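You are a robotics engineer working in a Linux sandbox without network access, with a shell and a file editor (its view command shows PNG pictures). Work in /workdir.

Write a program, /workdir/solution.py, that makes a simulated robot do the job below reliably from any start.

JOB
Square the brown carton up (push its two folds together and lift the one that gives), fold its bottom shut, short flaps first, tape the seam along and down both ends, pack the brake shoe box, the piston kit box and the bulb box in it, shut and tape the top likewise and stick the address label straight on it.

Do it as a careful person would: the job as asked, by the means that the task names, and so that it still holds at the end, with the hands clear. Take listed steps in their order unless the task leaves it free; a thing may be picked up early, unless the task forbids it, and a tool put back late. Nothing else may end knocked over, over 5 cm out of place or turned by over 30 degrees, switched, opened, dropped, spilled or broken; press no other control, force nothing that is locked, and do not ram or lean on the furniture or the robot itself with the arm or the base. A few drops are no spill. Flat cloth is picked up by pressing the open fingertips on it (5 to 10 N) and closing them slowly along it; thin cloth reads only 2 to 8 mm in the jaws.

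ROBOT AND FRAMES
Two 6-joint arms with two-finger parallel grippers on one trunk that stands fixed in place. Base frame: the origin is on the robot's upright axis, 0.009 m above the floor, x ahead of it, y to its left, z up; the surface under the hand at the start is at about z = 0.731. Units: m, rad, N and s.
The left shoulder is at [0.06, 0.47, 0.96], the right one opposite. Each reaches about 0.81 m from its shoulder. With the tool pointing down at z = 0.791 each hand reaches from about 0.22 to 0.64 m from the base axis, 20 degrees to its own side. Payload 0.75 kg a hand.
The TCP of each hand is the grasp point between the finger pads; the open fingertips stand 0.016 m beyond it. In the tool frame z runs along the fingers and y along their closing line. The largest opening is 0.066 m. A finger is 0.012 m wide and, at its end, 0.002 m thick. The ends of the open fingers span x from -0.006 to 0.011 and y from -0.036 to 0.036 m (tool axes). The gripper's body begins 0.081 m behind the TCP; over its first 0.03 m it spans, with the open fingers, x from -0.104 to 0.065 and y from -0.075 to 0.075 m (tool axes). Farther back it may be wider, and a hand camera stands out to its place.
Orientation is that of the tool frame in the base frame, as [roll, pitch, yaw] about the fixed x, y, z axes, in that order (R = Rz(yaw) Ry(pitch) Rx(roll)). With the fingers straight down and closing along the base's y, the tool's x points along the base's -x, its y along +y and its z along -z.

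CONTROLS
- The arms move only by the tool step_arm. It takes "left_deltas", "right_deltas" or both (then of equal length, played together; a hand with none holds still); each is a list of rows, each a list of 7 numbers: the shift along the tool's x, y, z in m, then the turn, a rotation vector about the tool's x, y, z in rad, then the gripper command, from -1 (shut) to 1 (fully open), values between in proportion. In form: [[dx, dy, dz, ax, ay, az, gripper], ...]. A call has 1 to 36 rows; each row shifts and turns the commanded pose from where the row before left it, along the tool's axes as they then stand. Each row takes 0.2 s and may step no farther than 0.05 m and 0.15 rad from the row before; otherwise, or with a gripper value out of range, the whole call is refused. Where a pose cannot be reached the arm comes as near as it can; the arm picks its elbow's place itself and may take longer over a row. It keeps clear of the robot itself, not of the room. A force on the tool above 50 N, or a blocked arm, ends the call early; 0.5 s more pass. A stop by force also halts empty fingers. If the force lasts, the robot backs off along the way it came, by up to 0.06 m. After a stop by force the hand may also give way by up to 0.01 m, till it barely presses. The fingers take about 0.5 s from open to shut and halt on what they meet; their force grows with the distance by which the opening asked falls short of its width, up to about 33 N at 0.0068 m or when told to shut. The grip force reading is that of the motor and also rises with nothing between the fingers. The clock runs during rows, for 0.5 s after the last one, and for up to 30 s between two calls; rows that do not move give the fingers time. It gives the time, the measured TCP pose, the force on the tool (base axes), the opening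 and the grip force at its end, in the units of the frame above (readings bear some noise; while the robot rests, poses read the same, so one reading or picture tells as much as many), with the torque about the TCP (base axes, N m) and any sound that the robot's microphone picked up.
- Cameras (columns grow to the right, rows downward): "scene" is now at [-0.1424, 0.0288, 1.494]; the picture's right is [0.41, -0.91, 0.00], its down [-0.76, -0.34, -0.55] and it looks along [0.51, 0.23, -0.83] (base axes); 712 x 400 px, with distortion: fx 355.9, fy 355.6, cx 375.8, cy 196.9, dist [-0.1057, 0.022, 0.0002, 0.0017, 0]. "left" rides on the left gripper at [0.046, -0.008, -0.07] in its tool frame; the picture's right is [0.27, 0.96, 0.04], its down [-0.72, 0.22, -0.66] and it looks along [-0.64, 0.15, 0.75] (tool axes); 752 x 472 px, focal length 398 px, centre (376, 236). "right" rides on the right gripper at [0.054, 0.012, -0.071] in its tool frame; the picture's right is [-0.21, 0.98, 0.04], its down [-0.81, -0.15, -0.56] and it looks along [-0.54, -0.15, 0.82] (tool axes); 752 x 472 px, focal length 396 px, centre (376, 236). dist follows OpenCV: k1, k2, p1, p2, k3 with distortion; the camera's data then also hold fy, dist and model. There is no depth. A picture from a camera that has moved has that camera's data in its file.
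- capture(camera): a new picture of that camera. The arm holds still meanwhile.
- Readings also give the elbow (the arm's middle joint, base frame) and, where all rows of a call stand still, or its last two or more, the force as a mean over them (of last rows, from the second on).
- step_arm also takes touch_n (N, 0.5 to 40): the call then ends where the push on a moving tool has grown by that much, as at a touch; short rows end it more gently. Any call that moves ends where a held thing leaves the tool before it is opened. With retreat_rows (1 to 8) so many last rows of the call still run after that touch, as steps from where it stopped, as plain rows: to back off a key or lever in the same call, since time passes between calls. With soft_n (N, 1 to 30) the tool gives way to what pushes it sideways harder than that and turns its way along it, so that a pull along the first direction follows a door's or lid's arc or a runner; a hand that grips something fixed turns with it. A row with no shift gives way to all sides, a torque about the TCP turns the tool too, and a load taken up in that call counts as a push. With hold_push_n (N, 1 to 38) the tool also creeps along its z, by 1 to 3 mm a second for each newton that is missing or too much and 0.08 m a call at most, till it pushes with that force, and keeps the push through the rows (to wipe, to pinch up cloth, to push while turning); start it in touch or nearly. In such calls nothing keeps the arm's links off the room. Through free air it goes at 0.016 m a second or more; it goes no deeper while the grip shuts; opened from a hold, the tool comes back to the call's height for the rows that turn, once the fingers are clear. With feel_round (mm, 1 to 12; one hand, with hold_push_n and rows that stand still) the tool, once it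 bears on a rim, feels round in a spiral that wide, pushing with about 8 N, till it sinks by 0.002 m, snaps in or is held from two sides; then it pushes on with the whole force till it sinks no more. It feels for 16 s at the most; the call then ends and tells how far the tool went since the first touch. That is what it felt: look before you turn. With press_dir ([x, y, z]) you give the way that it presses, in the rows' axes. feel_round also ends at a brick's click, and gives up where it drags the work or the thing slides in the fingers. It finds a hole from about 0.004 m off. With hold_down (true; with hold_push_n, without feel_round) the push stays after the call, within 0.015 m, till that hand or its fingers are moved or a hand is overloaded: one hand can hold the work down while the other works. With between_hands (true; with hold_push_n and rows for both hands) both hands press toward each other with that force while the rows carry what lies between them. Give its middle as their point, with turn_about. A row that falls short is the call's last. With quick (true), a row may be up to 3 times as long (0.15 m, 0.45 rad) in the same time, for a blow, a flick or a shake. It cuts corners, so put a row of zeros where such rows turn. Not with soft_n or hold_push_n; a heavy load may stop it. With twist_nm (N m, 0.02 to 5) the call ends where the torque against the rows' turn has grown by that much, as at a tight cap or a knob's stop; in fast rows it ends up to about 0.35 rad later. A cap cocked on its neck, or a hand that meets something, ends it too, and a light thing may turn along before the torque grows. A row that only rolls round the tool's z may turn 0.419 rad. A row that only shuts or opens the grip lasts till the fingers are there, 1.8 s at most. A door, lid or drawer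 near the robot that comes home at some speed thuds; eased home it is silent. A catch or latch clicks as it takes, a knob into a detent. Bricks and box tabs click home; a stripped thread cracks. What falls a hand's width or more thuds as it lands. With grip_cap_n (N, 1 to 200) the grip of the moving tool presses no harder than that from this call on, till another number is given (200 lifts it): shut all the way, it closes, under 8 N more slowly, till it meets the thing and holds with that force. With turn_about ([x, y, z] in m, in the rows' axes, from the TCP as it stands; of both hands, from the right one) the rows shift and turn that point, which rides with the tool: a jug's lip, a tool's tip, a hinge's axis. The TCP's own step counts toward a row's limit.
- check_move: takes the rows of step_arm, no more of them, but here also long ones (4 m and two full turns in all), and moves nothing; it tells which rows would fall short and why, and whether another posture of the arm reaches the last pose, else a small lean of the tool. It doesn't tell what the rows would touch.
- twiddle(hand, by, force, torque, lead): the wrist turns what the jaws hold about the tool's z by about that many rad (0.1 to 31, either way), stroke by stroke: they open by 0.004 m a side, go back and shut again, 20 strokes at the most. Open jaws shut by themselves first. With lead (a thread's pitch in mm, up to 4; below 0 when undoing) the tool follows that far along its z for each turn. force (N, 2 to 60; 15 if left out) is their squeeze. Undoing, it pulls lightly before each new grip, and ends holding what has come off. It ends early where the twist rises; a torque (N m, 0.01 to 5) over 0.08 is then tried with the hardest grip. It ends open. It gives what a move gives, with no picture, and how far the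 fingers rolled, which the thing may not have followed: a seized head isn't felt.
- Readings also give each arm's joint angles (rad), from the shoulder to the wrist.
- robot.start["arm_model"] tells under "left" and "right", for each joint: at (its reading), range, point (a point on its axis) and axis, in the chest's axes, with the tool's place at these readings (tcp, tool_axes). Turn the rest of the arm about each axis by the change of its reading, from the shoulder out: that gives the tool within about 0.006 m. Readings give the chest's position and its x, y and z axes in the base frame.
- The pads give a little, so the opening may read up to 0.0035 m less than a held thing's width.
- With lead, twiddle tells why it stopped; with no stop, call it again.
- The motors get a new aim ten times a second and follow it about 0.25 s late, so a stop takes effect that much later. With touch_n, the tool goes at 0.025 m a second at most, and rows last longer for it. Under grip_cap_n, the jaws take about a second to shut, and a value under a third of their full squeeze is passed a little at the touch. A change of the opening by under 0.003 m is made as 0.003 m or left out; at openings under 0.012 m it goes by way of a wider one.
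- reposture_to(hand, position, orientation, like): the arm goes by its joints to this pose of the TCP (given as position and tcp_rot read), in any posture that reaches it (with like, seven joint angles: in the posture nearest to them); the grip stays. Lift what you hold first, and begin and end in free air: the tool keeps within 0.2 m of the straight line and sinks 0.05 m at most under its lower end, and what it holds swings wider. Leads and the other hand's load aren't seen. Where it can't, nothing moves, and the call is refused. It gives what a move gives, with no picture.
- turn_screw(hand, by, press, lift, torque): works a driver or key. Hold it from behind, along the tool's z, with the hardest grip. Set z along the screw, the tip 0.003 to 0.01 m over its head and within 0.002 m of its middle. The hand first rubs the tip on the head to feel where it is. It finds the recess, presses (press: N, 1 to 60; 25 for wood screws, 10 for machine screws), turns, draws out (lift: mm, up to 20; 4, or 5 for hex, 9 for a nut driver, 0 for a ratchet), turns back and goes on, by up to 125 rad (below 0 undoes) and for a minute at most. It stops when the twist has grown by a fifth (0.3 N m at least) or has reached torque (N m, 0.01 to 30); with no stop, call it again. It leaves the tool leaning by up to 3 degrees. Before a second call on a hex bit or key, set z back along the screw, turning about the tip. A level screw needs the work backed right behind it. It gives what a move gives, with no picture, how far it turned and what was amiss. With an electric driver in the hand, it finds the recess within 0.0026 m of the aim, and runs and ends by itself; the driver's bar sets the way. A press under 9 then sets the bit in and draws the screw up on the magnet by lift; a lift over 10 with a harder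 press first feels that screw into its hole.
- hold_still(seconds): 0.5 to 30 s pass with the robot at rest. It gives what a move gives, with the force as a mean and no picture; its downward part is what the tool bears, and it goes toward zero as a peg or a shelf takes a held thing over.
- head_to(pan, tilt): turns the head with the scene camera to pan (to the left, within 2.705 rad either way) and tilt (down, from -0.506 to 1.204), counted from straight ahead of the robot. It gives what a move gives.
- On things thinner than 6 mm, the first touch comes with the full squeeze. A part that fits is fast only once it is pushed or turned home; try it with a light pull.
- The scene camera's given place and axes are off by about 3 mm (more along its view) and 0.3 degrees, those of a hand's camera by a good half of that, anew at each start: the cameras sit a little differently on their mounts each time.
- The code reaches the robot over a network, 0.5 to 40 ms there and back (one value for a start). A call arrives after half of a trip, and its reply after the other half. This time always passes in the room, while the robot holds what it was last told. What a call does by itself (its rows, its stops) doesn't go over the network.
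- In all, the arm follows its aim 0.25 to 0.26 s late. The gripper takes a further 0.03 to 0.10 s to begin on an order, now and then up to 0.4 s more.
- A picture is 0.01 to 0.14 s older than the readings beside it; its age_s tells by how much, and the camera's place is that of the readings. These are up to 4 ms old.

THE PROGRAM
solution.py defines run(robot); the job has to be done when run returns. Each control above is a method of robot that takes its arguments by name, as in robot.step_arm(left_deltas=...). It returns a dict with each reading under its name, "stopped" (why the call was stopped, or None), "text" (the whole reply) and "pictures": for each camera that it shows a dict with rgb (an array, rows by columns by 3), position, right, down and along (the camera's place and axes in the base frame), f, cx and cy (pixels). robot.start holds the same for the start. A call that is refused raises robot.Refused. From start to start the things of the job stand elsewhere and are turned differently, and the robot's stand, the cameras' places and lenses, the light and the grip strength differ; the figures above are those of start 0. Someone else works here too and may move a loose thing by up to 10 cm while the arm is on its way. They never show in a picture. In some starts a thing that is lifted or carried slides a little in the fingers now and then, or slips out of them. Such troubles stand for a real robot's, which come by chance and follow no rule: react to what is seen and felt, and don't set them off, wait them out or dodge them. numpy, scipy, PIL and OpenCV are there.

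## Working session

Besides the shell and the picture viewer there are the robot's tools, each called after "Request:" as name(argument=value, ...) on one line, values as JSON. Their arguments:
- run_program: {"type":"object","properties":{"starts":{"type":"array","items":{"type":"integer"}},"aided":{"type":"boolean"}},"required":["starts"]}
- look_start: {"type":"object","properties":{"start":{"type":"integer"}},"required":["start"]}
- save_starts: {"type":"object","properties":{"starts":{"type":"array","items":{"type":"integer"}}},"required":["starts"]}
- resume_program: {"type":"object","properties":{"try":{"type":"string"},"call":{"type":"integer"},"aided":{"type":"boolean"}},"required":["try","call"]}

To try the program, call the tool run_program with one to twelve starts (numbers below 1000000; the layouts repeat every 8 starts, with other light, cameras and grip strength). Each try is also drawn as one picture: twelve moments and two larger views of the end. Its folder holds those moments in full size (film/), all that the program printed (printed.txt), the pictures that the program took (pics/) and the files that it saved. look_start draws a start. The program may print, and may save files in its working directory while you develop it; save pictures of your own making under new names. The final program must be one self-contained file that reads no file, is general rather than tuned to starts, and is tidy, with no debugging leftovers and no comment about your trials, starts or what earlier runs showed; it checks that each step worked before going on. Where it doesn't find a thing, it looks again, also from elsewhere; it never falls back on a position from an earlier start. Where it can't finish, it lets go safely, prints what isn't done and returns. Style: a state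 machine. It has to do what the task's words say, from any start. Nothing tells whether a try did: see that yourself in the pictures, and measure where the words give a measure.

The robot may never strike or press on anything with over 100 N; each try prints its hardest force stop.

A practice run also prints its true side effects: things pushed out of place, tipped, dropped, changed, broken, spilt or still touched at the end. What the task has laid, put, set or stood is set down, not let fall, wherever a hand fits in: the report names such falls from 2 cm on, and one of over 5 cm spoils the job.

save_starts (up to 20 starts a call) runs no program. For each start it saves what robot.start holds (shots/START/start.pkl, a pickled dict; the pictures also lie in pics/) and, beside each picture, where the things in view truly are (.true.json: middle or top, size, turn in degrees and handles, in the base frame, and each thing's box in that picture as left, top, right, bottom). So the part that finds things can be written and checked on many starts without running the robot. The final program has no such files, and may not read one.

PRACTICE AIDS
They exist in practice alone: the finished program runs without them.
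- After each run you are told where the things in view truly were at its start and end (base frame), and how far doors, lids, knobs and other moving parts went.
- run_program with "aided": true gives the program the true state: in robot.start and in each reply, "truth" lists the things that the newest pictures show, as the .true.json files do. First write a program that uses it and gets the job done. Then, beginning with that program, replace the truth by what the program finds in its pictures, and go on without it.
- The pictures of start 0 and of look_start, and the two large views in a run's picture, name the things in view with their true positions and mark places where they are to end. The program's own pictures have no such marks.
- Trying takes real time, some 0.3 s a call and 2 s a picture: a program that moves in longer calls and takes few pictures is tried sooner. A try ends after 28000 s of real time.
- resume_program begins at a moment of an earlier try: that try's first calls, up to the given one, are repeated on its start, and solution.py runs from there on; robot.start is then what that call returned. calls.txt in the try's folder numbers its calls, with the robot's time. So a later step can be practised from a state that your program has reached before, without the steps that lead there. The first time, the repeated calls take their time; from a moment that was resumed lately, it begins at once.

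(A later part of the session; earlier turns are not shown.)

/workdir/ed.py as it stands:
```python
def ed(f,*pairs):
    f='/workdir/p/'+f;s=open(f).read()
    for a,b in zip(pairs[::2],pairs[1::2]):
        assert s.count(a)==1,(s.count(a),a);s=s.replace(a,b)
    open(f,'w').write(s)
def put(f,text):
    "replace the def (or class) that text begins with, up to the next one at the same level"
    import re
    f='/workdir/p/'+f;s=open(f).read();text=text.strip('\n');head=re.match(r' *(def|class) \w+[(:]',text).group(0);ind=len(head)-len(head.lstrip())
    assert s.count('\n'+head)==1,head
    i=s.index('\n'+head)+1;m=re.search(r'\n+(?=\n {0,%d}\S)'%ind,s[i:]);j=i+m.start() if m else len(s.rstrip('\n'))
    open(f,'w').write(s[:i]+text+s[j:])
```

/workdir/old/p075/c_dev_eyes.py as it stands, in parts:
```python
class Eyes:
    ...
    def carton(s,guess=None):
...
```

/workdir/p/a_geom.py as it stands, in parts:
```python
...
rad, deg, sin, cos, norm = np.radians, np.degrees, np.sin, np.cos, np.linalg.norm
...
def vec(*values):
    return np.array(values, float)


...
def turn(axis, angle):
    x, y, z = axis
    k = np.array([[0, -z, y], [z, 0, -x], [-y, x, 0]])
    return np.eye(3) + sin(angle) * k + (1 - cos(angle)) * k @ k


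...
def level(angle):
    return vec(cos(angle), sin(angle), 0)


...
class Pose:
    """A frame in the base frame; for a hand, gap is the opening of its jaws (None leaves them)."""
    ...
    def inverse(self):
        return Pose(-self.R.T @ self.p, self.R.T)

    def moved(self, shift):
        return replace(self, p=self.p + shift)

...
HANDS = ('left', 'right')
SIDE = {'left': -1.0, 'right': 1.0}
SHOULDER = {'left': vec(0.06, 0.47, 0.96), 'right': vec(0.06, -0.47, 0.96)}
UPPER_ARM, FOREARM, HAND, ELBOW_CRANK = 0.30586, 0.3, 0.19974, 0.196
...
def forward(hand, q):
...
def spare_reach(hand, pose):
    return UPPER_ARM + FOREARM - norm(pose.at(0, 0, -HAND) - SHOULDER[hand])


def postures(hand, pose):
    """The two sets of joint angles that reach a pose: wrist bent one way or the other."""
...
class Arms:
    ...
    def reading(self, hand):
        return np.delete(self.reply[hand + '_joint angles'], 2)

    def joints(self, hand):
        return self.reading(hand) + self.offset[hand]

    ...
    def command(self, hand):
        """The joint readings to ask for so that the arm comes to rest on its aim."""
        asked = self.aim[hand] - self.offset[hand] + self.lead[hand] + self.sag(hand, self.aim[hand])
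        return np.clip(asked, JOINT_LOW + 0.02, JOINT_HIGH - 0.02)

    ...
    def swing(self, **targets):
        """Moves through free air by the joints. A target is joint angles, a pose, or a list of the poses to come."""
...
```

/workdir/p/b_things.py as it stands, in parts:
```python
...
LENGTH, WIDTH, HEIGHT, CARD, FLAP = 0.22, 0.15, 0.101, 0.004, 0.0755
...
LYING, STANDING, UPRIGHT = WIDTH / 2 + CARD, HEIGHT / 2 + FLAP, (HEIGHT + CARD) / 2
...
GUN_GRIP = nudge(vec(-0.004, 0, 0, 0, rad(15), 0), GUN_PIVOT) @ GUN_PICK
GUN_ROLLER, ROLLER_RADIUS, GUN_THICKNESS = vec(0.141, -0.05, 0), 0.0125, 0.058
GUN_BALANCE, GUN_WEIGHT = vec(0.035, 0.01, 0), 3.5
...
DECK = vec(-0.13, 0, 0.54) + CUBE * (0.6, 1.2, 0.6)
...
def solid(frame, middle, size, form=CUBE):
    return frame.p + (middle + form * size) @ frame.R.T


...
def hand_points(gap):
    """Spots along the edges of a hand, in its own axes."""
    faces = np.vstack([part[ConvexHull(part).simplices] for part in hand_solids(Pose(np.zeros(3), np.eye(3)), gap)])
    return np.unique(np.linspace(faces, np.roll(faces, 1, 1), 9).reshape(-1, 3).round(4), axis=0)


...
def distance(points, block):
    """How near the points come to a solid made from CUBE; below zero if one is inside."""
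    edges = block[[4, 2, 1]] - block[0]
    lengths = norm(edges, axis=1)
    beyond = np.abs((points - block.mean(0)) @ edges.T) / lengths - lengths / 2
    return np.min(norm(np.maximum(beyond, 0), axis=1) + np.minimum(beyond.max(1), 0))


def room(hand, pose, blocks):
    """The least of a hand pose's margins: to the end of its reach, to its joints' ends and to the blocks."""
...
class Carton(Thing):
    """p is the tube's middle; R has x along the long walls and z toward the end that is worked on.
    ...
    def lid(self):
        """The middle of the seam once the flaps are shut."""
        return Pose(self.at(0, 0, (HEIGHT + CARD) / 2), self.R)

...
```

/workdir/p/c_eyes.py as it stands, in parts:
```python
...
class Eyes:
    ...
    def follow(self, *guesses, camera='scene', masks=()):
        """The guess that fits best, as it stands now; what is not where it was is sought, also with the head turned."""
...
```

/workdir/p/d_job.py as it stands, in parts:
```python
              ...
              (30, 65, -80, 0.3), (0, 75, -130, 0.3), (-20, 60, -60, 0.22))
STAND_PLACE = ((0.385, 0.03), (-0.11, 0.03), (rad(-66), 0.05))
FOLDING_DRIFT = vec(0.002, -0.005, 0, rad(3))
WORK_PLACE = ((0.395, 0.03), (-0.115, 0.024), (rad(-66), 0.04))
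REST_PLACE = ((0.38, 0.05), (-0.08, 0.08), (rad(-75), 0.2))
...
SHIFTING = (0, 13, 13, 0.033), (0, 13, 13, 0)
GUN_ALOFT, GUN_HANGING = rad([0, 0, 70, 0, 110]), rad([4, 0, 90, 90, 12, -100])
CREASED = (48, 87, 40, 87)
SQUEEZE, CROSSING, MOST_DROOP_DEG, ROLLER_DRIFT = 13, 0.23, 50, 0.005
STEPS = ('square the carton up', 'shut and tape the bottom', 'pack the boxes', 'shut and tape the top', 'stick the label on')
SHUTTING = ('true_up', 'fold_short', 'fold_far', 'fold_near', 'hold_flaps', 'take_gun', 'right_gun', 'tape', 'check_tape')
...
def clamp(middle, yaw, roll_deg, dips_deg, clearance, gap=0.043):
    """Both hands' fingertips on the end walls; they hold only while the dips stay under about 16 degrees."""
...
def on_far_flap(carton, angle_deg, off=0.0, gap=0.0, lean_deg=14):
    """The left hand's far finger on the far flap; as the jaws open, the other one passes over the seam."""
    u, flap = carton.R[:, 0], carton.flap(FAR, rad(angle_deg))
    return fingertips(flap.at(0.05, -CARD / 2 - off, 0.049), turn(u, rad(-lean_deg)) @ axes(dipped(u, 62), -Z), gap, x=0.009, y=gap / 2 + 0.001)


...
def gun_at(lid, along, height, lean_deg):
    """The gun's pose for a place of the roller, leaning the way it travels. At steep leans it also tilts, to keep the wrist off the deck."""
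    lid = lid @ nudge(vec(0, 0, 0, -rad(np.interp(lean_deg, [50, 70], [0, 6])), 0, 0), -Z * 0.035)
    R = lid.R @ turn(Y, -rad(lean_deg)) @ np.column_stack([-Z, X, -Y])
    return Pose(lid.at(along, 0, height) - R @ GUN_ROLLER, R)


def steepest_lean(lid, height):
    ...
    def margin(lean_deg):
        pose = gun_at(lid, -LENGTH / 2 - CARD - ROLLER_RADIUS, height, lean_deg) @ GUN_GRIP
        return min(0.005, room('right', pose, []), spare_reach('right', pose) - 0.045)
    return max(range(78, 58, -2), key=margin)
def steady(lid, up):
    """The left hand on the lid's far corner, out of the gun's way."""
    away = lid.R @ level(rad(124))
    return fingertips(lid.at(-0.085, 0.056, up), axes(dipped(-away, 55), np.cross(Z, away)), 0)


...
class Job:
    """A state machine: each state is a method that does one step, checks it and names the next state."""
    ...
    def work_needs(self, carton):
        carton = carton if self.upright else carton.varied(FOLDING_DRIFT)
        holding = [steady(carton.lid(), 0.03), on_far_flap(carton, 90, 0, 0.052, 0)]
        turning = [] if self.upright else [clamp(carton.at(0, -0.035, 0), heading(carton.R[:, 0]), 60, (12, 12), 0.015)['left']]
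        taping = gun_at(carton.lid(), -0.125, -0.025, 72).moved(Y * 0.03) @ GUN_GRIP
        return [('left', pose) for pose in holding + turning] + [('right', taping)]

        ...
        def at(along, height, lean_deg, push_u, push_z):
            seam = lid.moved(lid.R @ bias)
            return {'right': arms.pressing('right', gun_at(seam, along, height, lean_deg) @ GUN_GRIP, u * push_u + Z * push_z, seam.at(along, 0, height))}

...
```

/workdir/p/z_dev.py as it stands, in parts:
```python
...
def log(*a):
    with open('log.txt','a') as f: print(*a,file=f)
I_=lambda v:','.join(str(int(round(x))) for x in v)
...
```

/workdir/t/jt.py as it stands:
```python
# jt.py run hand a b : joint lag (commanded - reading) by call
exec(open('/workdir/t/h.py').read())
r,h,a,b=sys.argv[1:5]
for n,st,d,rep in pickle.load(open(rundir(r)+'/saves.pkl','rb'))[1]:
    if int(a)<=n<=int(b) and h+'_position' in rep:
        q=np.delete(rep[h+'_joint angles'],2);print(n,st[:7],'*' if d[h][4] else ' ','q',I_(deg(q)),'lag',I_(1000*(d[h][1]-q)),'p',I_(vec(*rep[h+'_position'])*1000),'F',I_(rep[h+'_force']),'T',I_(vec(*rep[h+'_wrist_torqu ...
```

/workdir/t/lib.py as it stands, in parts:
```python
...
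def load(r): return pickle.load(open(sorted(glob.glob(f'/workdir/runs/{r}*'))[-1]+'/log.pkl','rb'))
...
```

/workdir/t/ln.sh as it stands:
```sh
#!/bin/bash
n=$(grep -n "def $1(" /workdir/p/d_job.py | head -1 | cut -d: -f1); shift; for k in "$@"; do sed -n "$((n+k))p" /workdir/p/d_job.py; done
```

```bash
cd /workdir && cat > t/q2.py <<'EOF'
exec(open('/workdir/t/h.py').read())
def tau(h,q,gun):
    P=forward(h,q);rad_=level(SIDE[h]*q[0]);x=lambda p:(p-SHOULDER[h])@rad_
    e=UPPER_ARM*sin(q[1]+ELBOW_CRANK);w=x(P.at(0,0,-HAND))
    return 9.8*(1.3*e/2+1.0*(e+w)/2+0.6*w+0.7*x(P.at(0,0,-0.12))+gun*0.35*x(P.at(*GUN_GRIP.inverse().at(*GUN_BALANCE))))
if __name__=='__main__':
  for r in sorted(sum((glob.glob(f'/workdir/runs/{a}*') for a in sys.argv[1:]),[])):
    tr=pickle.load(open(r+'/saves.pkl','rb'))[1];out=r[-11:]
    for h in HANDS:
        D=[];S=[]
        for (n0,_,_,a),(n,st,d,b) in zip(tr,tr[1:]):
            if not d[h][4]: continue
            qa,qb=(np.delete(x[h+'_joint angles'],2) for x in(a,b));gun=h=='right' and 0.017<b[h+'_gripper_width']<0.028 and 'gun' in st or st=='tape' and h=='right';lag=d[h][1][1]-qb[1]
            if qb[1]<qa[1]-0.05 and (gun or st in('survey',)) and not b['stopped']: D.append((tau(h,qb,gun),-lag*1000))
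            if lag<-0.075 and qb[1]>qa[1]-0.02: S.append('%.1f:%d'%(tau(h,qb,gun),-lag*1000))
        D=np.array(D);k=D[:,1]/D[:,0];out+=f" | {h[0]} lag/tau {np.percentile(k,70):.1f} max {max(tau(h,np.delete(b[h+'_joint angles'],2),h=='right' and st=='tape') for _,st,_,b in tr):.1f} stuck {' '.join(S[:7])}"
    print(out)
EOF
python3 t/q2.py 102 107 113
```

```text
102_start25 | l lag/tau 5.3 max 12.3 stuck  | r lag/tau 6.1 max 13.8 stuck 
102_start27 | l lag/tau 4.8 max 11.8 stuck  | r lag/tau 5.4 max 16.2 stuck 
102_start28 | l lag/tau 23.2 max 13.9 stuck  | r lag/tau 5.5 max 14.9 stuck 
102_start29 | l lag/tau 5.6 max 13.1 stuck  | r lag/tau 5.7 max 14.7 stuck 
107_start25 | l lag/tau 5.3 max 13.3 stuck  | r lag/tau 5.3 max 15.5 stuck 15.3:92 15.1:118
107_start27 | l lag/tau 4.5 max 12.9 stuck  | r lag/tau 5.4 max 15.3 stuck 15.2:97 15.1:106
107_start29 | l lag/tau 4.8 max 13.6 stuck  | r lag/tau 5.2 max 15.6 stuck 15.5:87
107_start30 | l lag/tau 25.3 max 13.9 stuck  | r lag/tau 6.2 max 12.0 stuck 
113_start30 | l lag/tau 25.3 max 13.9 stuck  | r lag/tau 6.0 max 11.9 stuck 
113_start31 | l lag/tau 24.5 max 13.8 stuck  | r lag/tau 5.4 max 15.7 stuck 15.3:104 15.2:127 15.5:95 15.3:124
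113_start32 | l lag/tau 23.3 max 13.3 stuck  | r lag/tau 5.5 max 15.5 stuck 15.4:94 15.3:110 12.8:248 12.7:257
113_start34 | l lag/tau 5.2 max 14.0 stuck  | r lag/tau 5.5 max 15.4 stuck 15.2:97 15.2:98 15.2:89 15.0:114
113_start35 | l lag/tau 5.3 max 13.2 stuck  | r lag/tau 5.5 max 15.2 stuck 15.1:94 14.9:122
113_start36 | l lag/tau 23.4 max 12.9 stuck  | r lag/tau 5.5 max 15.0 stuck 13.1:106 13.1:316 13.2:270
```

```bash
cd /workdir; cat > p/y_dev_exp.py <<'EOF'
def tau(h,q,gun):
    P=forward(h,q);rad_=level(SIDE[h]*q[0]);x=lambda p:(p-SHOULDER[h])@rad_
    e=UPPER_ARM*sin(q[1]+ELBOW_CRANK);w=x(P.at(0,0,-HAND))
    return 9.8*(1.3*e/2+1.0*(e+w)/2+0.6*w+0.7*x(P.at(0,0,-0.12))+gun*0.35*x(P.at(*GUN_GRIP.inverse().at(*GUN_BALANCE))))
def exp(self):
    a=self.arms
    for q2 in (27,30,33,36,38,40,42,44,46):
        q=rad([-12,q2,100-q2,90,-60,-95]);a.swing(right=q);q0=a.joints('right')
        a.follow({'right':[q+rad([0,-1,1,0,0,0])*min(i,7) for i in range(1,10)]})
        log(q2,'tau %.2f'%tau('right',q0,1),'moved %.1f'%deg(a.joints('right')[1]-q0[1]),'lag',I_(1000*(a.command('right')-a.reading('right'))),I_(a.reply['right_force']))
        if a.joints('right')[1]-q0[1]>-0.01: break
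    return 'done'
Job.exp=exp
EOF
grep "^==" runs/113_start32/log.txt | sed -n 11,13p; ./mk2 -r 113_start32 -i 11 -state exp
```

```text
== 10 right_gun call 162 t=337
== 11 tape call 174 t=360
== 12 recover call 177 t=365
resume 113_start32 call 174 tape
```

Request:
resume_program(try="113_start32", call=174)

```text
start 32: the program ran to its end; ended at 393 s after 18 calls; force stops 0; side effects: pa carton back bottom is still touched; pa carton front bottom is still touched; pa gun is still touched; picture: runs/114_start32/film.png
truly, at the start (base frame, m): brown carton middle [0.451, -0.077, 0.733], turned -102.0 degrees; brake shoe box middle [0.369, 0.165, 0.751], turned -101.0 degrees; brown carton inside top [0.407, -0.068, 0.81], turned -102.0 degrees; piston kit box middle [0.481, 0.194, 0.752], turned -119.0 degrees; bulb box middle [0.538, 0.12, 0.749], turned -104.0 degrees; address label middle [0.648, 0.126, 0.806], turned -102.0 degrees; brown carton back bottom flap middle [0.333, -0.205, 0.742], turned to 0.0 degrees (shut 90.0, open 0.0); brown carton front bottom flap middle [0.364, -0.059, 0.733], turned to 0.0 degrees (shut 90.0, open 0.0); brown carton left bottom flap middle [0.375, -0.025, 0.74], turned to 0.0 degrees (shut 90.0, open 0.0); brown carton back wall middle [0.42, -0.224, 0.742], turned to 178.0 degrees (shut 90.0, open 0.0); brown carton left wall middle [0.459, -0.043, 0.74], turned to 2.0 degrees (shut 90.0, open 0.0); brown carton back top flap middle [0.506, -0.243, 0.742], turned to 0.0 degrees (shut 90.0, open 0.0); brown carton front top flap middle [0.538, -0.096, 0.733], turned to 0.0 degrees (shut 90.0, open 0.0); brown carton left top flap middle [0.542, -0.061, 0.74], turned to 0.0 degrees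 (shut 90.0, open 0.0); red tape gun middle [0.403, -0.457, 0.76], turned -69.0 degrees; carton leaflet middle [0.722, -0.213, 0.864], turned -102.0 degrees
truly, at the end (base frame, m): brown carton middle [0.343, -0.128, 0.858], turned -62.0 degrees; brake shoe box middle [0.369, 0.165, 0.751], turned -101.0 degrees; brown carton inside top [0.411, -0.092, 0.902], turned -62.0 degrees; piston kit box middle [0.481, 0.194, 0.752], turned -119.0 degrees; bulb box middle [0.538, 0.12, 0.749], turned -104.0 degrees; address label middle [0.648, 0.126, 0.806], turned -102.0 degrees; brown carton left bottom flap middle [0.377, -0.028, 0.905], turned to 89.6 degrees (shut 90.0, open 0.0); brown carton back bottom flap middle [0.446, -0.075, 0.909], turned to 88.7 degrees (shut 90.0, open 0.0); brown carton front bottom flap middle [0.377, -0.11, 0.909], turned to 89.1 degrees (shut 90.0, open 0.0); brown carton left wall middle [0.36, 0.006, 0.858], turned to 89.5 degrees (shut 90.0, open 0.0); red tape gun middle [0.601, -0.753, 0.967], turned 153.0 degrees; brown carton back wall middle [0.48, -0.058, 0.858], turned to 90.5 degrees (shut 90.0, open 0.0); brown carton left top flap middle [0.36, 0.006, 0.773], turned to 0.0 degrees (shut 90.0, open 0.0); brown carton back top flap middle [0.481, -0.057, 0.769], turned to -1.5 degrees (shut 90.0, open 0.0); brown carton front top flap middle [0.345, -0.127, 0.769], turned to 2.5 degrees (shut 90.0, open 0.0); label feeder middle [0.674, 0.12, 0.769], turned -102.0 degrees
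truly, parts that move: brown carton back bottom flap turns from 90 (shut) to 0 (open) degrees: 0 at the start, 0 to 90.3 on the way, 88.7 at the end; brown carton front bottom flap turns from 90 (shut) to 0 (open) degrees: 0 at the start, 0 to 90.4 on the way, 89.1 at the end; brown carton left bottom flap turns from 90 (shut) to 0 (open) degrees: 0 at the start, 0 to 130.7 on the way, 89.6 at the end; brown carton back wall turns from 90 (shut) to 0 (open) degrees: 178 at the start, 45 to 178 on the way, 90.5 at the end; brown carton left wall turns from 90 (shut) to 0 (open) degrees: 2 at the start, 2 to 135 on the way, 89.5 at the end; brown carton back top flap turns from 90 (shut) to 0 (open) degrees: 0 at the start, -1.8 to 2.1 on the way, -1.5 at the end; brown carton front top flap turns from 90 (shut) to 0 (open) degrees: 0 at the start, -1.1 to 2.8 on the way, 2.5 at the end; brown carton left top flap turns from 90 (shut) to 0 (open) degrees: 0 at the start, 0 to 0 on the way, 0 at the end
exp: stopped in row 7 (right hand): the arm was blocked; the commanded pose is now the measured one
```

```bash
cd /workdir && cat runs/114*/log.txt | cut -c1-200
```

```text
== 0 exp call 174 t=360
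27 tau 12.73 moved -7.3 lag -1,-58,-6,-12,-2,-15 17,-2,-3
30 tau 13.13 moved -7.0 lag -1,-63,2,-21,-2,-1 17,-3,-4
33 tau 13.49 moved -6.9 lag 1,-64,-1,-12,-2,-15 18,-3,-4
36 tau 13.87 moved -7.0 lag 1,-65,-4,-10,-2,-15 18,-3,-4
38 tau 14.09 moved -7.0 lag 1,-65,-6,-12,-2,-12 18,-4,-3
40 tau 14.31 moved -7.2 lag 1,-64,-7,-14,-2,-12 20,-4,-5
42 tau 14.53 moved -7.1 lag 1,-68,-4,-14,-3,-10 20,-3,-4
  STOP 190 stopped in row 7 (right hand): the arm was blocked; the commanded pose is now the measured one
  [0] TROUBLE stopped in row 7 (right hand): the arm was blocked; the commanded pose is now the measured one r(651,-778,1031) lag(0,0,1) F(-9,1,-6) w19 |
== 1 recover call 192 t=393
```

```bash
cd /workdir && rm -f p/y_dev_exp.py; cat t/pl.py; cat > /tmp/l.py <<'EOF'
exec(open('/workdir/t/q2.py').read().split("if __name__")[0])
for z,name in((0.732+STANDING,'bot'),(0.732+UPRIGHT,'top')):
  for x,y in((.40,-.10),(.40,-.125),(.37,-.125),(.43,-.11)):
    o=f'{name} {x} {y}:'
    for yaw in(-64,-57,-50,-44):
        c=Carton(vec(x,y,z),turn(Z,rad(yaw)),rad([90,90,90,90,90,0]));lid=c.lid();T=[];D=[]
        for lean,h in((76,-.013),(68,-.05)):
            P=gun_at(lid,-.1265,h,lean)@GUN_GRIP;q=postures('right',P)[1];T.append(tau('right',q,1));D.append(distance(solid(P,0,1,hand_points(.02)),DECK))
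        L=[spare_reach('left',p) for p in(steady(lid,.03),on_far_flap(c,90,0,.052,0),on_far_flap(c,36,.012))]
        F=room('left',clamp(c.at(0,-.035,0),rad(yaw),60,(12,12),.015)['left'],[]) if name=='bot' else room('left',clamp(c.at(0,0,.033),rad(yaw),0,(13,13),.015)['left'],[])
        o+=f" [{yaw} t{T[0]:.1f},{T[1]:.1f} deck{I_(vec(*D)*1000)} L{I_(vec(*L)*1000)} c{F*1000:.0f}]"
    print(o)
EOF
python3 /tmp/l.py
```

```text
import sys;sys.argv=sys.argv[:1]
src=open('/workdir/t/dry3.py').read();exec(src[:src.index('class Mock')])

for n in range(8):
    W=layout(n);j=Job.__new__(Job);j.gun,j.label,j.table=W['gun'],W['label'],W['table']
    for up in (0,1):
        j.upright=up;j.gun=j.gun.varied(vec(0,-up*np.clip(np.vstack(j.gun.blocks())[:,1].max()+0.34,0,0.04),0,0));j.boxes=[] if up else W['boxes'];blocks=j.blocks()
        names=['gun']*4+['lab']*2+['box']*3
        c=Carton(vec(0.4,0,0.9),turn(Z,rad(-66)),vec(np.pi/2,0,0,0,0,up*np.pi/2))
        for place in [WORK_PLACE if up else STAND_PLACE]:
            g=j.free_place(c,place,lambda mv:[*j.work_needs(mv),*clamp(mv.at(0,0,0.028),heading(mv.R[:,0]),0,(13,13),0.01).items()][:5])
            hull,=g.blocks();mg={}
            for nm,b in zip(names,blocks): mg[nm]=min(mg.get(nm,1),distance(hull,b),distance(b,hull))
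            mg['edge']=(g.p-j.table.p)@j.table.R[:,0]-0.025
            for i,(h,p) in enumerate(j.work_needs(g)): mg[f'{h[0]}{i}']=room(h,p,blocks);
            gg=g if up else g.varied(FOLDING_DRIFT)
            LL=[steepest_lean(gg.lid(),h) for h in(-.013,-.031,-.05)];P=gun_at(gg.lid(),-0.126,-0.05,LL[2])@GUN_GRIP
            print(n,'top' if up else 'bot',I_([*g.p[:2]*1000,deg(heading(g.R[:,0]))]),LL,"wr",I_(P.at(0,0,-HAND)*1000),'%.0f'%(606-spare_reach('right',P)*1000),*[f'{k}{v*1000:.0f}' for k,v in mg.items() if v<0.02],end=' | ')
    print()
bot 0.4 -0.1: [-64 t15.3,15.0 deck71,59 L29,65,32 c6] [-57 t14.4,14.1 deck66,53 L53,66,48 c1] [-50 t13.4,13.2 deck65,53 L75,64,61 c-12] [-44 t12.6,12.4 deck65,53 L91,60,71 c-23]
bot 0.4 -0.125: [-64 t14.6,14.4 deck71,59 L13,44,15 c6] [-57 t13.7,13.5 deck66,53 L37,45,30 c1] [-50 t12.7,12.6 deck65,53 L58,42,43 c-12] [-44 t11.9,11.7 deck65,53 L74,38,52 c-23]
bot 0.37 -0.125: [-64 t14.5,14.2 deck66,53 L34,59,33 c-7] [-57 t13.6,13.4 deck65,53 L57,58,48 c-24] [-50 t12.6,12.5 deck65,53 L77,55,60 c-32] [-44 t11.8,11.7 deck65,53 L93,50,68 c-39]
bot 0.43 -0.11: [-64 t15.2,14.9 deck83,75 L1,41,6 c21] [-57 t14.2,14.0 deck72,60 L25,42,22 c5] [-50 t13.3,13.1 deck67,53 L47,41,36 c1] [-44 t12.4,12.3 deck65,53 L64,38,46 c-1]
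top 0.4 -0.1: [-64 t15.5,15.2 deck4,2 L45,80,52 c38] [-57 t14.6,14.4 deck-5,-13 L69,80,68 c10] [-50 t13.7,13.6 deck-8,-21 L92,78,82 c-1] [-44 t13.0,12.8 deck-8,-21 L109,75,92 c-5]
top 0.4 -0.125: [-64 t14.8,14.6 deck4,2 L29,59,34 c38] [-57 t14.0,13.8 deck-5,-13 L52,59,50 c10] [-50 t13.1,12.9 deck-8,-21 L74,57,63 c-1] [-44 t12.3,12.2 deck-8,-21 L91,52,72 c-5]
top 0.37 -0.125: [-64 t14.7,14.5 deck-6,-13 L50,73,53 c12] [-57 t13.9,13.7 deck-8,-21 L73,73,68 c-1] [-50 t13.0,12.8 deck-8,-21 L95,69,81 c-16] [-44 t12.2,12.1 deck-8,-21 L111,65,89 c-20]
top 0.43 -0.11: [-64 t15.4,15.1 deck32,19 L16,55,24 c67] [-57 t14.5,14.3 deck3,2 L41,57,41 c30] [-50 t13.6,13.4 deck-3,-11 L63,55,55 c8] [-44 t12.8,12.7 deck-7,-17 L81,52,66 c2]
```

```bash
cd /workdir && cat > /tmp/e.py <<'EOF'
from ed import *
ed('d_job.py',"STAND_PLACE = ((0.385, 0.03), (-0.11, 0.03), (rad(-66), 0.05))","STAND_PLACE = ((0.4, 0.03), (-0.115, 0.03), (rad(-59), 0.05))",
"WORK_PLACE = ((0.395, 0.03), (-0.115, 0.024), (rad(-66), 0.04))","WORK_PLACE = ((0.41, 0.03), (-0.115, 0.03), (rad(-56), 0.06))",
"spare_reach('right', pose) - 0.045)","spare_reach('right', pose) - GUN_SPARE)",
"gun_at(carton.lid(), -0.125, -0.025, 72).moved(Y * 0.03) @ GUN_GRIP","gun_at(carton.lid(), -0.125, -0.025, 72).moved(Y * (GUN_SPARE - 0.015)) @ GUN_GRIP",
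"SQUEEZE, CROSSING, MOST_DROOP_DEG, ROLLER_DRIFT = 13, 0.23, 50, 0.005","SQUEEZE, CROSSING, MOST_DROOP_DEG, ROLLER_DRIFT = 13, 0.23, 50, 0.005\nGUN_SPARE = 0.088  # with less reach to spare, the shoulder cannot lift the tape gun")
EOF
python3 - < /tmp/e.py; export OPENBLAS_NUM_THREADS=1; python3 t/pl.py; cat t/dry3.py
```

```text
0 bot 410,-115,-62 [78, 78, 78] wr 116,33,945 507 l018 l24 | 0 top 430,-125,-59 [78, 76, 74] wr 139,28,883 510 l015 r212 | 
1 bot 420,-105,-56 [78, 78, 78] wr 112,13,962 486 l216 | 1 top 400,-85,-53 [76, 70, 64] wr 102,19,920 492 r28 | 
2 bot 410,-115,-62 [78, 78, 78] wr 116,33,947 507 l017 l26 | 2 top 430,-125,-59 [78, 76, 74] wr 139,28,885 510 l014 r213 | 
3 bot 410,-115,-62 [78, 78, 78] wr 116,33,947 507 l017 l26 | 3 top 420,-95,-56 [68, 68, 62] wr 131,23,908 501 r22 | 
4 bot 420,-105,-56 [78, 78, 78] wr 112,13,959 486 l214 | 4 top 420,-125,-59 [78, 74, 68] wr 135,20,910 498 l020 r218 | 
5 bot 420,-105,-56 [78, 78, 78] wr 112,13,961 486 l216 | 5 top 420,-115,-56 [78, 72, 66] wr 128,10,916 487 r214 | 
6 bot 430,-105,-59 [78, 78, 78] wr 129,29,949 504 l018 l28 | 6 top 420,-125,-59 [76, 70, 66] wr 136,17,904 496 r210 | 
7 bot 410,-115,-62 [78, 78, 78] wr 116,33,947 507 l017 l26 | 7 top 430,-125,-59 [78, 76, 74] wr 139,28,885 510 l014 r213 | 
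# offline dry run with collision check on the layouts. dry3.py [layouts] [-s state,..] [-t mm] [-v]
exec(open('/workdir/t/h.py').read())
import argparse;from scipy.spatial import ConvexHull,cKDTree
ap=argparse.ArgumentParser();ap.add_argument('L',nargs='?',default='01234567');ap.add_argument('-s');ap.add_argument('-t',type=float,default=10);ap.add_argument('-v',action='store_true');ap.add_argument('-x');ap.add_argument('-k',action='store_true');A=ap.parse_args()
m.note=lambda *a,**k:None;m.checkpoint=lambda j:None;m.log=lambda *a:os.environ.get('G') and a[0] in os.environ['G'].split(',') and print(*a);m.tape_runs=lambda *a:True;m.refine=lambda v,t:(t,1);m.seen=m.note;m.SPY=types.SimpleNamespace(snd=[])
if A.x: exec(A.x,m.__dict__)
def dense(V,step):
    out=[V]
    for a,b,c in V[ConvexHull(V).simplices]:
        n=int(max(norm(b-a),norm(c-a),norm(c-b))/step)+1;out.append([a+(b-a)*i/n+(c-a)*j/n for i in range(n+1) for j in range(n+1-i)])
    out=np.vstack(out);_,i=np.unique(np.round(out/step).astype(int),axis=0,return_index=True);return np.vstack([V,out[i]])
O=Pose(np.zeros(3),np.eye(3));HS=[dense(v,0.012) for v in hand_solids(O,0)];NAMES=['f','f','rail','cam','motor','wrist']
def layout(n):
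    T={t['name']:t for f in glob.glob(f'/workdir/shots/{n+8}/pics/*.true.json')+glob.glob(f'/workdir/shots/{n}/pics/*.true.json') for t in json.load(open(f))['things']}
    X_=json.load(open('/workdir/t/extra.json')).get(str(n),{});T={**T,**X_};T.setdefault('carton leaflet',dict(centre=[0.8,-0.13,0.86],yaw=-92));z=T['bulb box']['foot_top_z'][0]
    P=lambda k,h,d=0:(vec(*T[k]['centre'][:2],z+h),turn(Z,rad(T[k]['yaw']+d)))
    T['brown carton']['centre'][2]=z+0.002;lab=Label(*P('address label',FEEDER_HEIGHT,90));lf=Pose(*P('carton leaflet',0,90))
    return dict(carton=flat_truth(T),table=Pose(vec([.27,.22,.32,.22,.27,.32,.27,.27][n],0,z),lf.R),gun=Gun(*P('red tape gun',0.029)),label=lab,leaf=lf,
        boxes=[Box(*P(k,0),T[k]['size'][0]/BOXES[k][1][0],k) for k in BOXES])
class Mock:
    class Refused(Exception): pass
    def __init__(s,n):
        s.start=pickle.load(open(f'/workdir/shots/{n}/start.pkl','rb'));s.W=layout(n);s.q={h:np.delete(s.start[h+'_joint angles'],2) for h in HANDS};s.g={h:WIDE for h in HANDS};s.cmd={h:forward(h,s.q[h]) for h in HANDS};s.worst={};s.t=0;s.held={}
    def rep(s):
        if s.g['left']>0.01: s.held={}
        if s.t>1500: raise Trouble('loop')
        r=dict(s.start,stopped=None,text='heard: rip snap');a=s.job.arms
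        for h in HANDS: r[h+'_joint angles']=list(np.insert(a.aim[h],2,0));r[h+'_gripper_width']=s.width(h)
        return r
    def width(s,h):
        st=s.job.state
        return max(s.g[h],s.job.boxes[0].size[1] if h=='left' and s.g[h]<0.001 and st in('pick_box','place_box','fetch_box') else 0.022 if h=='right' and st in('take_gun','right_gun','tape','put_gun') else 0.003 if st in('fold_far','fold_near') else 0)
    def say(s,key,d):
        if d*1000<A.t:
            f=[x for x in traceback.extract_stack() if x.filename=='s' and hasattr(Job,x.name) and x.name!='run'][-1]
            key=(s.job.state+'^'*s.job.upright,key);s.worst[key]=min(s.worst.get(key,(9,)),(d,f.lineno-getattr(Job,f.name).__code__.co_firstlineno))
    def pts(s,h):
        P=forward(h,s.q[h]);g=s.width(h);out=[(n,P.p+(V+Y*g/2*k)@P.R.T) for n,V,k in zip(NAMES,HS,(-1,1,0,0,0,0))];st=s.job.state
        fa=arm_solids(h,s.q[h],g)[6];out.append(('arm',np.vstack([fa[::2]+(fa[1::2]-fa[::2])*t for t in np.linspace(0,0.92,12)])))
        if s.g[h]<0.001 and h=='right' and st in('take_gun','right_gun','tape','put_gun'):
            G=P@(GUN_PICK if st=='take_gun' else GUN_GRIP).inverse();G=Gun(G.p,G.R);out+=[('GUN',np.vstack(G.solids())),('ROLLER',solid(G,GUN_ROLLER,(.025,.025,.058),DRUM))]
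            if st!='tape' and 'swing' in [x.name for x in traceback.extract_stack()]:
                dr=rad(63) if st!='put_gun' and 'swing_gun' in [x.name for x in traceback.extract_stack()] else max(0,rad(50)-np.arcsin(np.clip(-G.R[2,0],-1,1)));G=P@GUN_GRIP.inverse()@swivel(dr);out.append(('DROOP',np.vstack([Gun(G.p,G.R).solids()[1],solid(G,GUN_ROLLER,(.025,.025,.058),DRUM)])))
        if s.g[h]<0.001 and h=='left' and st in('pick_box','place_box','fetch_box'):
            b=s.job.boxes[0];loc=s.held.setdefault(b.name,(dense(b.solids()[0],0.015)-P.p)@P.R);out.append(('BOX',P.p+loc@P.R.T))
        return out
    def check(s,hands):
        j=s.job;W=s.W;st=j.state;z=W['table'].p[2];c=j.carton or W['carton']
        if A.s and st not in A.s.split(',') or A.k: return
        P={h:s.pts(h) for h in HANDS};lf=W['leaf']
        obs=[('leaf',solid(Pose(lf.at(-0.096,0,0),lf.R@turn(Y,rad(36))),Z*0.163,(0.004,0.42,0.327))),('deck',solid(O,(-0.13,0,0.54),(0.6,1.2,0.6))),('table',solid(W['table'],(0.3,0,-0.1),(0.6,2,0.2))),('fence',solid(lf,(-0.3,0.73,0.1),(0.8,0.2,0.54)))]
        obs+=[('feeder',b) for b in W['label'].blocks()[:1 if 'label' in st else 2]]+[(b.name[:3],b.solids()[0]) for b in (j.boxes[st in('pick_box','place_box','fetch_box'):] if j.table else W['boxes'])]
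        if st not in('take_gun','right_gun','tape','put_gun'): obs+=[('gun',b) for b in (j.gun or W['gun']).blocks()]
        carrying=[x.name for x in traceback.extract_stack()]
        if not('carry' in carrying and 'swing' not in carrying) and st!='square':
            cs=c.solids();obs+=[('wall',b) for b in cs[::3]]
            if 'swing' in carrying or 'box' in st: obs+=[('flap',b) for b in cs[1::3]]
        for h in hands:
            al=np.vstack([v for n,v in P[h]])
            for on,B in obs:
                if distance(al,B)*1000<A.t:
                    for n,V in P[h]:
                        if on=='table' and (n in('GUN','ROLLER','BOX') or st=='square') or on=='wall' and n in('f','ROLLER','BOX') and 'swing' not in carrying: continue
                        s.say(f'{h[0]}.{n}-{on}',distance(V,B))
        L,R=P.values();tr=cKDTree(np.vstack([v for n,v in L]));own=np.concatenate([[n]*len(v) for n,v in L])
        for n,V in R:
            d,i=tr.query(V,distance_upper_bound=0.05)
            if d.min()<0.05: s.say(f'r.{n}-l.{own[i[d.argmin()]]}',d.min()-0.006)
    def step_arm(s,**k):
        hs=[h for h in HANDS if h+'_deltas' in k];N=len(k[hs[0]+'_deltas']);assert N<=36;s.t+=N*0.2+0.5
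        for i in range(N):
            for h in hs:
                r=np.array(k[h+'_deltas'][i]);P=s.cmd[h];P=s.cmd[h]=Pose(P.at(*r[:3]),P.R@from_rotvec(r[3:6]));q=joint_path(h,s.q[h],[P])[0];assert abs(r[6])<=1
                if not A.s or s.job.state in A.s:
                    if s.t>6: s.say(h[0]+'.reach',spare_reach(h,P)-0.01)
                    s.say(h[0]+'.q%d'%(1+np.minimum(q-JOINT_LOW,JOINT_HIGH-q).argmin()),deg(joint_room(q))/1000);s.say(h[0]+'.jump',(0.45-np.abs(q-s.q[h]).max())/10)
                s.q[h]=q;s.g[h]=0.033*(r[6]+1)
            if i%2==0 or i==N-1: s.check(hs)
        if A.v and (not A.s or s.job.state in A.s): print(s.job.state,*[f'{h[0]} {I_(deg(s.q[h]))}' for h in hs])
        return s.rep()
    def reposture_to(s,hand,like,**k):
        s.q[hand]=np.delete(like,2);s.cmd[hand]=forward(hand,s.q[hand]);return s.rep()
    def __getattr__(s,n): return lambda **k:s.rep()
Arms.command=lambda s,h:s.aim[h]
_p=Arms.pressing
def pressing(s,hand,pose,force,point=None):
    s.robot.say(hand[0]+'.reach',spare_reach(hand,_p(s,hand,pose,force,point))-0.01);return pose
Arms.pressing=pressing
class Ideal(Eyes):
    view=lambda s,*a:None
    confirm=lambda s,t,*a,**k:t
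    follow=lambda s,*a,**k:a[-1]
    def identify(s,things,*a): return things[-1]
    def shows(s,*a): return True
    def find_carton(s,v): return s.robot.W['carton']
    def calibrate(s,v,c): s.robot.nv=len(v);return c,[1]
    def find_rest(s,c): return [s.robot.W[k] for k in('table','gun','label')]+[list(s.robot.W['boxes'])]
if os.path.exists('/workdir/t/ideal.py'): exec(open('/workdir/t/ideal.py').read())
m.Eyes=Ideal
def one(n):
    r=Mock(n);j=r.job=Job(r);out=[];places=[]
    try:
        while j.state!='done':
            st=j.state;j.state=getattr(j,st)()
            if st in('stand','tip_over','set_upright','shift'): places.append(f'({I_([*j.carton.p[:2]*1000,deg(heading(j.carton.R[:,0]))])})')
            if st in('fold_far','fold_near') and not j.upright: j.carton=j.carton.varied(vec(.004,0,0,rad(3.5)))
            if st==A.s=='survey': break
    except Trouble as e: out.append(f'  {st}: {e} {m.TAPE[-8:] if st=="tape" else 0} '+str([x.lineno-getattr(Job,x.name).__code__.co_firstlineno for x in traceback.extract_tb(e.__traceback__) if hasattr(Job,x.name)]))
    by={}
    for (st,k),(d,ln) in r.worst.items(): by.setdefault(st,[]).append(f'{k} {d*1000:.0f}@{ln}')
    return '\n'.join([f'L{n} t={r.t:.0f} views {r.nv} '+' '.join(places)]+[f'  {st}: '+', '.join(v) for st,v in by.items()]+out)
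from multiprocessing import Pool
with Pool(2) as p:
    for o in p.imap(one,map(int,A.L)): print(o)
```

```bash
cd /workdir && cat > /tmp/l.py <<'EOF'
exec(open('/workdir/t/h.py').read())
for z in(0.732+STANDING,0.732+UPRIGHT):
    c=Carton(vec(.42,-.115,z),turn(Z,rad(-57)),rad([90,90,90,90,90,0]));lid=c.lid()
    beside = Pose(c.at(LENGTH / 2 + CARD + GUN_THICKNESS / 2, -0.02, 0), turn(Z, np.pi / 2) @ c.R)
    P=gun_at(beside,0,.1,10).moved(c.R[:,0]*.02)@GUN_GRIP
    Q=[postures('right',P)[0],GUN_HANGING,GUN_HANGING*(1,1,1,1,-1,1),postures('right',gun_at(lid,.156,.03,-30)@GUN_GRIP)[1]]
    for a,b in zip(Q,Q[1:]): print(I_(deg(a)),'->',I_(deg(b)),'tilt',I_([deg(np.arcsin((forward('right',a+(b-a)*s)@GUN_GRIP.inverse()).R[2,2])) for s in np.linspace(0,1,9)]))
EOF
python3 /tmp/l.py; python3 t/jt.py 113_start35 right 168 180 | cut -c1-110;  grep "^== 1[01]" runs/113_start35/log.txt
```

```text
6,40,55,104,120,-97 -> 4,0,90,90,12,-100 tilt 0,2,4,7,9,12,14,15,15
4,0,90,90,12,-100 -> 4,0,90,90,-12,-100 tilt 15,15,15,15,15,15,15,15,15
4,0,90,90,-12,-100 -> 5,10,115,-25,-52,52 tilt 15,15,13,9,5,1,-1,-2,0
6,43,63,98,122,-110 -> 4,0,90,90,12,-100 tilt 0,4,8,12,15,16,17,16,15
4,0,90,90,12,-100 -> 4,0,90,90,-12,-100 tilt 15,15,15,15,15,15,15,15,15
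4,0,90,90,-12,-100 -> 5,20,119,-22,-64,46 tilt 15,16,15,11,7,3,0,-1,0
169 right_g * q 0,0,70,1,114,-164 lag -5,-46,2,4,-2,-1 p 388,-468,1165 F 10,1,3 T 4,15,-1 w19.1 g33
170 right_g * q -1,0,70,1,114,-113 lag -2,-40,-3,-3,0,7 p 387,-470,1165 F 9,0,2 T 35,27,4 w19.1 g33
171 right_g * q 7,15,72,42,103,-113 lag -2,-9,-1,16,-5,-8 p 440,-292,1106 F 0,1,-1 T -8,28,2 w19.1 g33
172 right_g * q 15,11,85,42,90,-113 lag 1,-51,2,19,-7,1 p 410,-237,1068 F 12,2,-2 T -8,34,16 w19.1 g33
173 right_g * q 8,31,90,93,120,-131 lag 7,-8,0,19,7,-10 p 413,-244,1090 F 1,-1,-1 T -37,6,-16 w18.7 g34
174 right_g * q 7,31,88,93,121,-129 lag -3,-53,-15,21,6,-6 p 419,-256,1099 F 1,1,-10 T -21,18,-19 w18.7 g33
175 right_g * q 6,24,80,100,120,-113 lag -2,-50,-17,22,-2,-2 p 418,-261,1188 F 1,1,-9 T -5,10,21 w18.7 g33
176 right_g * q 3,0,90,91,16,-102 lag -2,-52,-3,8,-4,-16 p 606,-384,1263 F 13,1,-1 T 16,-10,21 w18.5 g33
177 right_g * q 3,0,90,91,16,-102 lag -1,-50,-3,5,-13,-11 p 606,-385,1264 F 10,0,-2 T 19,-9,21 w18.5 g33
178 right_g   q 3,0,90,90,-7,-102 lag 2,-27,-14,10,-9,-22 p 616,-463,1262 F 1,0,-2 T 18,-17,17 w18.5 g33
179 right_g * q 3,0,90,92,-8,-103 lag 1,-26,-14,-11,-10,-6 p 616,-465,1262 F 2,1,-4 T 10,-19,2 w18.5 g34
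== 10 right_gun call 167 t=339
== 11 tape call 179 t=364
```

```bash
cd /workdir && cat > /tmp/e.py <<'EOF'
from ed import *
ed('d_job.py',"rad([4, 0, 90, 90, 12, -100])","rad([4, 8, 65, 90, 12, -100])")
EOF
python3 - < /tmp/e.py; python3 /tmp/l.py; ./LG 113_start30 1 6 170; for s in 31 34; do grep -B8 -A9 "missed the piston" runs/113_start$s/log.txt | sed -E 's/ F\([^)]*\)//g; s/\| sq.*//; s/ r\(3.*//' | cut -c1-150; done
```

```text
6,40,55,104,120,-97 -> 4,8,65,90,12,-100 tilt 0,2,4,5,6,5,3,1,-2
4,8,65,90,12,-100 -> 4,8,65,90,-12,-100 tilt -2,-2,-2,-2,-2,-2,-2,-2,-2
4,8,65,90,-12,-100 -> 5,10,115,-25,-52,52 tilt -2,1,1,-1,-3,-5,-5,-4,0
6,43,63,98,122,-110 -> 4,8,65,90,12,-100 tilt 0,5,8,11,11,9,6,2,-2
4,8,65,90,12,-100 -> 4,8,65,90,-12,-100 tilt -2,-2,-2,-2,-2,-2,-2,-2,-2
4,8,65,90,-12,-100 -> 5,20,119,-22,-64,46 tilt -2,2,3,1,-1,-3,-4,-3,0
== 1 square
  [22] look carto(437,-177,740,-104) by(0,0,0) 2,2,1,0,1,1 1.00 | sq2
{'left': (0, 0.053), 'right': (-0.01, 0.036)} 0.11999999999999997
  [23] look carto(437,-177,740,-104) by(0,0,0) 2,2,1,0,2,2 1.00 l(486,15,829) lag(0,0,1) w53 r(375,-369,830) lag(3,1,-1) w36 | sq2 confirm
  [23] up l(486,13,753) lag(-33,-33,5) w53 r(379,-354,786) lag(2,15,6) w36 |
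  [23] TROUBLE the left hand cannot reach that far |
== 2 recover
== 3 check_square
  [24] look carto(408,-204,741,-105) by(-29,-27,-1) 3,2,1,1,2,2 1.00 | sq3
== 4 square
  [25] look carto(408,-204,741,-105) by(0,0,0) 3,2,2,1,2,2 1.00 | sq3
{'left': (0, 0.053), 'right': (0.018, 0.02)} 0.06
  [26] look carto(408,-204,742,-105) by(0,0,0) 3,3,2,1,2,3 1.00 l(460,-13,831) lag(0,1,0) w53 r(374,-401,829) lag(0,0,0) w20 | sq3 confirm
  [26] up l(460,-15,758) lag(-34,-29,0) w53 r(377,-387,787) lag(0,14,4) w20 |
  [26] 80 l(440,-71,762) lag(-1,-3,2) w53 r(388,-335,899) lag(1,2,-2) w20 |
  [26] 102 l(445,-65,756) lag(-1,-3,5) w53 r(405,-282,899) lag(0,2,-3) w20 | -0.002698701605011961
  [26] off l(447,-54,755) lag(0,-3,6) w53 |
  [26] gone l(498,137,961) lag(1,-1,0) w53 |
  [26] 136 r(427,-207,858) lag(1,1,-3) w20 |
  [27] look carto(435,-119,717,-104) by(27,85,1) -15,-4,2,-21,-14,2 0.53 | sq40 bro(444,-51,737)-104/0
  [28] look carto(434,-122,716,-103) by(26,82,1) -17,-5,13,-27,-13,2 0.52 | sq40 bro(444,-51,737)-104/0
  [29] look carto(432,-121,717,-103) by(24,83,2) -16,-3,2,-24,-14,2 0.51 | sq40 bro(444,-51,737)-104/0
  [29] TROUBLE the carton is not to be seen as it should stand |
== 5 recover
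== 6 check_square
  [30] look carto(435,-119,717,-104) by(27,85,1) -16,-4,2,-20,-13,3 0.56 | sq40 bro(444,-51,737)-104/0
  [71] look carto(321,-79,785,-100) by(0,0,0) 90,0,0,0,1,90 0.91 l(359,-33,794) lag(-3,4,-11) w35 
  [71] down |
== 20 pick_box call 313 t=649
  [72] look carto(321,-79,785,-100) by(0,0,0) 90,0,1,1,2,90 0.96 l(332,349,1116) lag(-2,1,4) w44 
  [73] look pisto(533,114,732,60) by(0,0,-1) 55 0.98 
room 0.010984984909025004 (-1, 4, np.float64(0.05007720549104843), 0.013, 80)
  [74] look pisto(533,116,732,61) by(0,2,0) 54 0.94 l(489,56,874) lag(2,-1,0) w44 
   around l(523,101,775) lag(1,0,3) w66 |
  [74] TROUBLE the jaws have missed the piston kit box l(523,103,769) lag(1,-2,9) w0 |
== 21 recover call 320 t=663
== 22 pick_box call 328 t=678
  [75] look carto(321,-79,785,-100) by(0,0,0) 90,0,1,1,2,90 0.96 l(331,351,1117) lag(-1,-1,3) w66
  [76] look pisto(545,199,732,62) by(12,83,1) 54 0.99 
room 0.03420364215413303 (1, 0, 0.036, 0.016, 65)
  [77] look pisto(547,206,732,61) by(1,7,-1) 54 0.84 l(587,276,852) lag(-1,-2,-1) w66 
   around l(549,212,770) lag(1,0,3) w66 |
  [77] grip l(548,212,769) lag(2,1,4) w52 |
  [77] lifted l(554,223,831) lag(2,0,9) w52 |
  [65] down |
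== 18 pick_box call 295 t=612
  [66] look carto(370,-20,785,-90) by(1,1,0) 91,0,1,2,2,90 0.93 l(330,351,1119) lag(0,-1,1) w64 
  [67] look pisto(574,183,733,-101) by(0,0,1) 57 0.96 
  [68] look bulb (653,228,733,-93) by(0,0,0) 59 0.94 
room 0.010725437181246177 (1, 0, 0.036, 0.016, 65)
  [69] look pisto(576,181,733,-102) by(2,-1,-1) 57 0.96 l(590,266,854) lag(0,-1,0) w64 
   around l(577,187,776) lag(0,-1,0) w64 |
  [69] TROUBLE the jaws have missed the piston kit box l(578,186,777) lag(-1,1,-1) w0 |
== 19 recover call 303 t=626
== 20 pick_box call 312 t=644
  [70] look carto(370,-20,785,-90) by(0,-1,0) 90,0,2,2,2,90 0.89 l(330,351,1119) lag(0,-1,1) w66
  [71] look pisto(581,132,733,-101) by(5,-50,1) 57 0.97 
  [72] look bulb (653,228,733,-93) by(0,0,0) 58 0.94 
room 0.00439557473139663 (1, 0, 0.036, 0.016, 65)
  [73] look pisto(582,128,733,-102) by(1,-3,-1) 57 0.96 l(599,216,855) lag(-2,-3,-1) w66 
   around l(583,134,777) lag(0,-1,0) w66 |
  [73] grip l(585,133,777) lag(-1,0,0) w54 |
```

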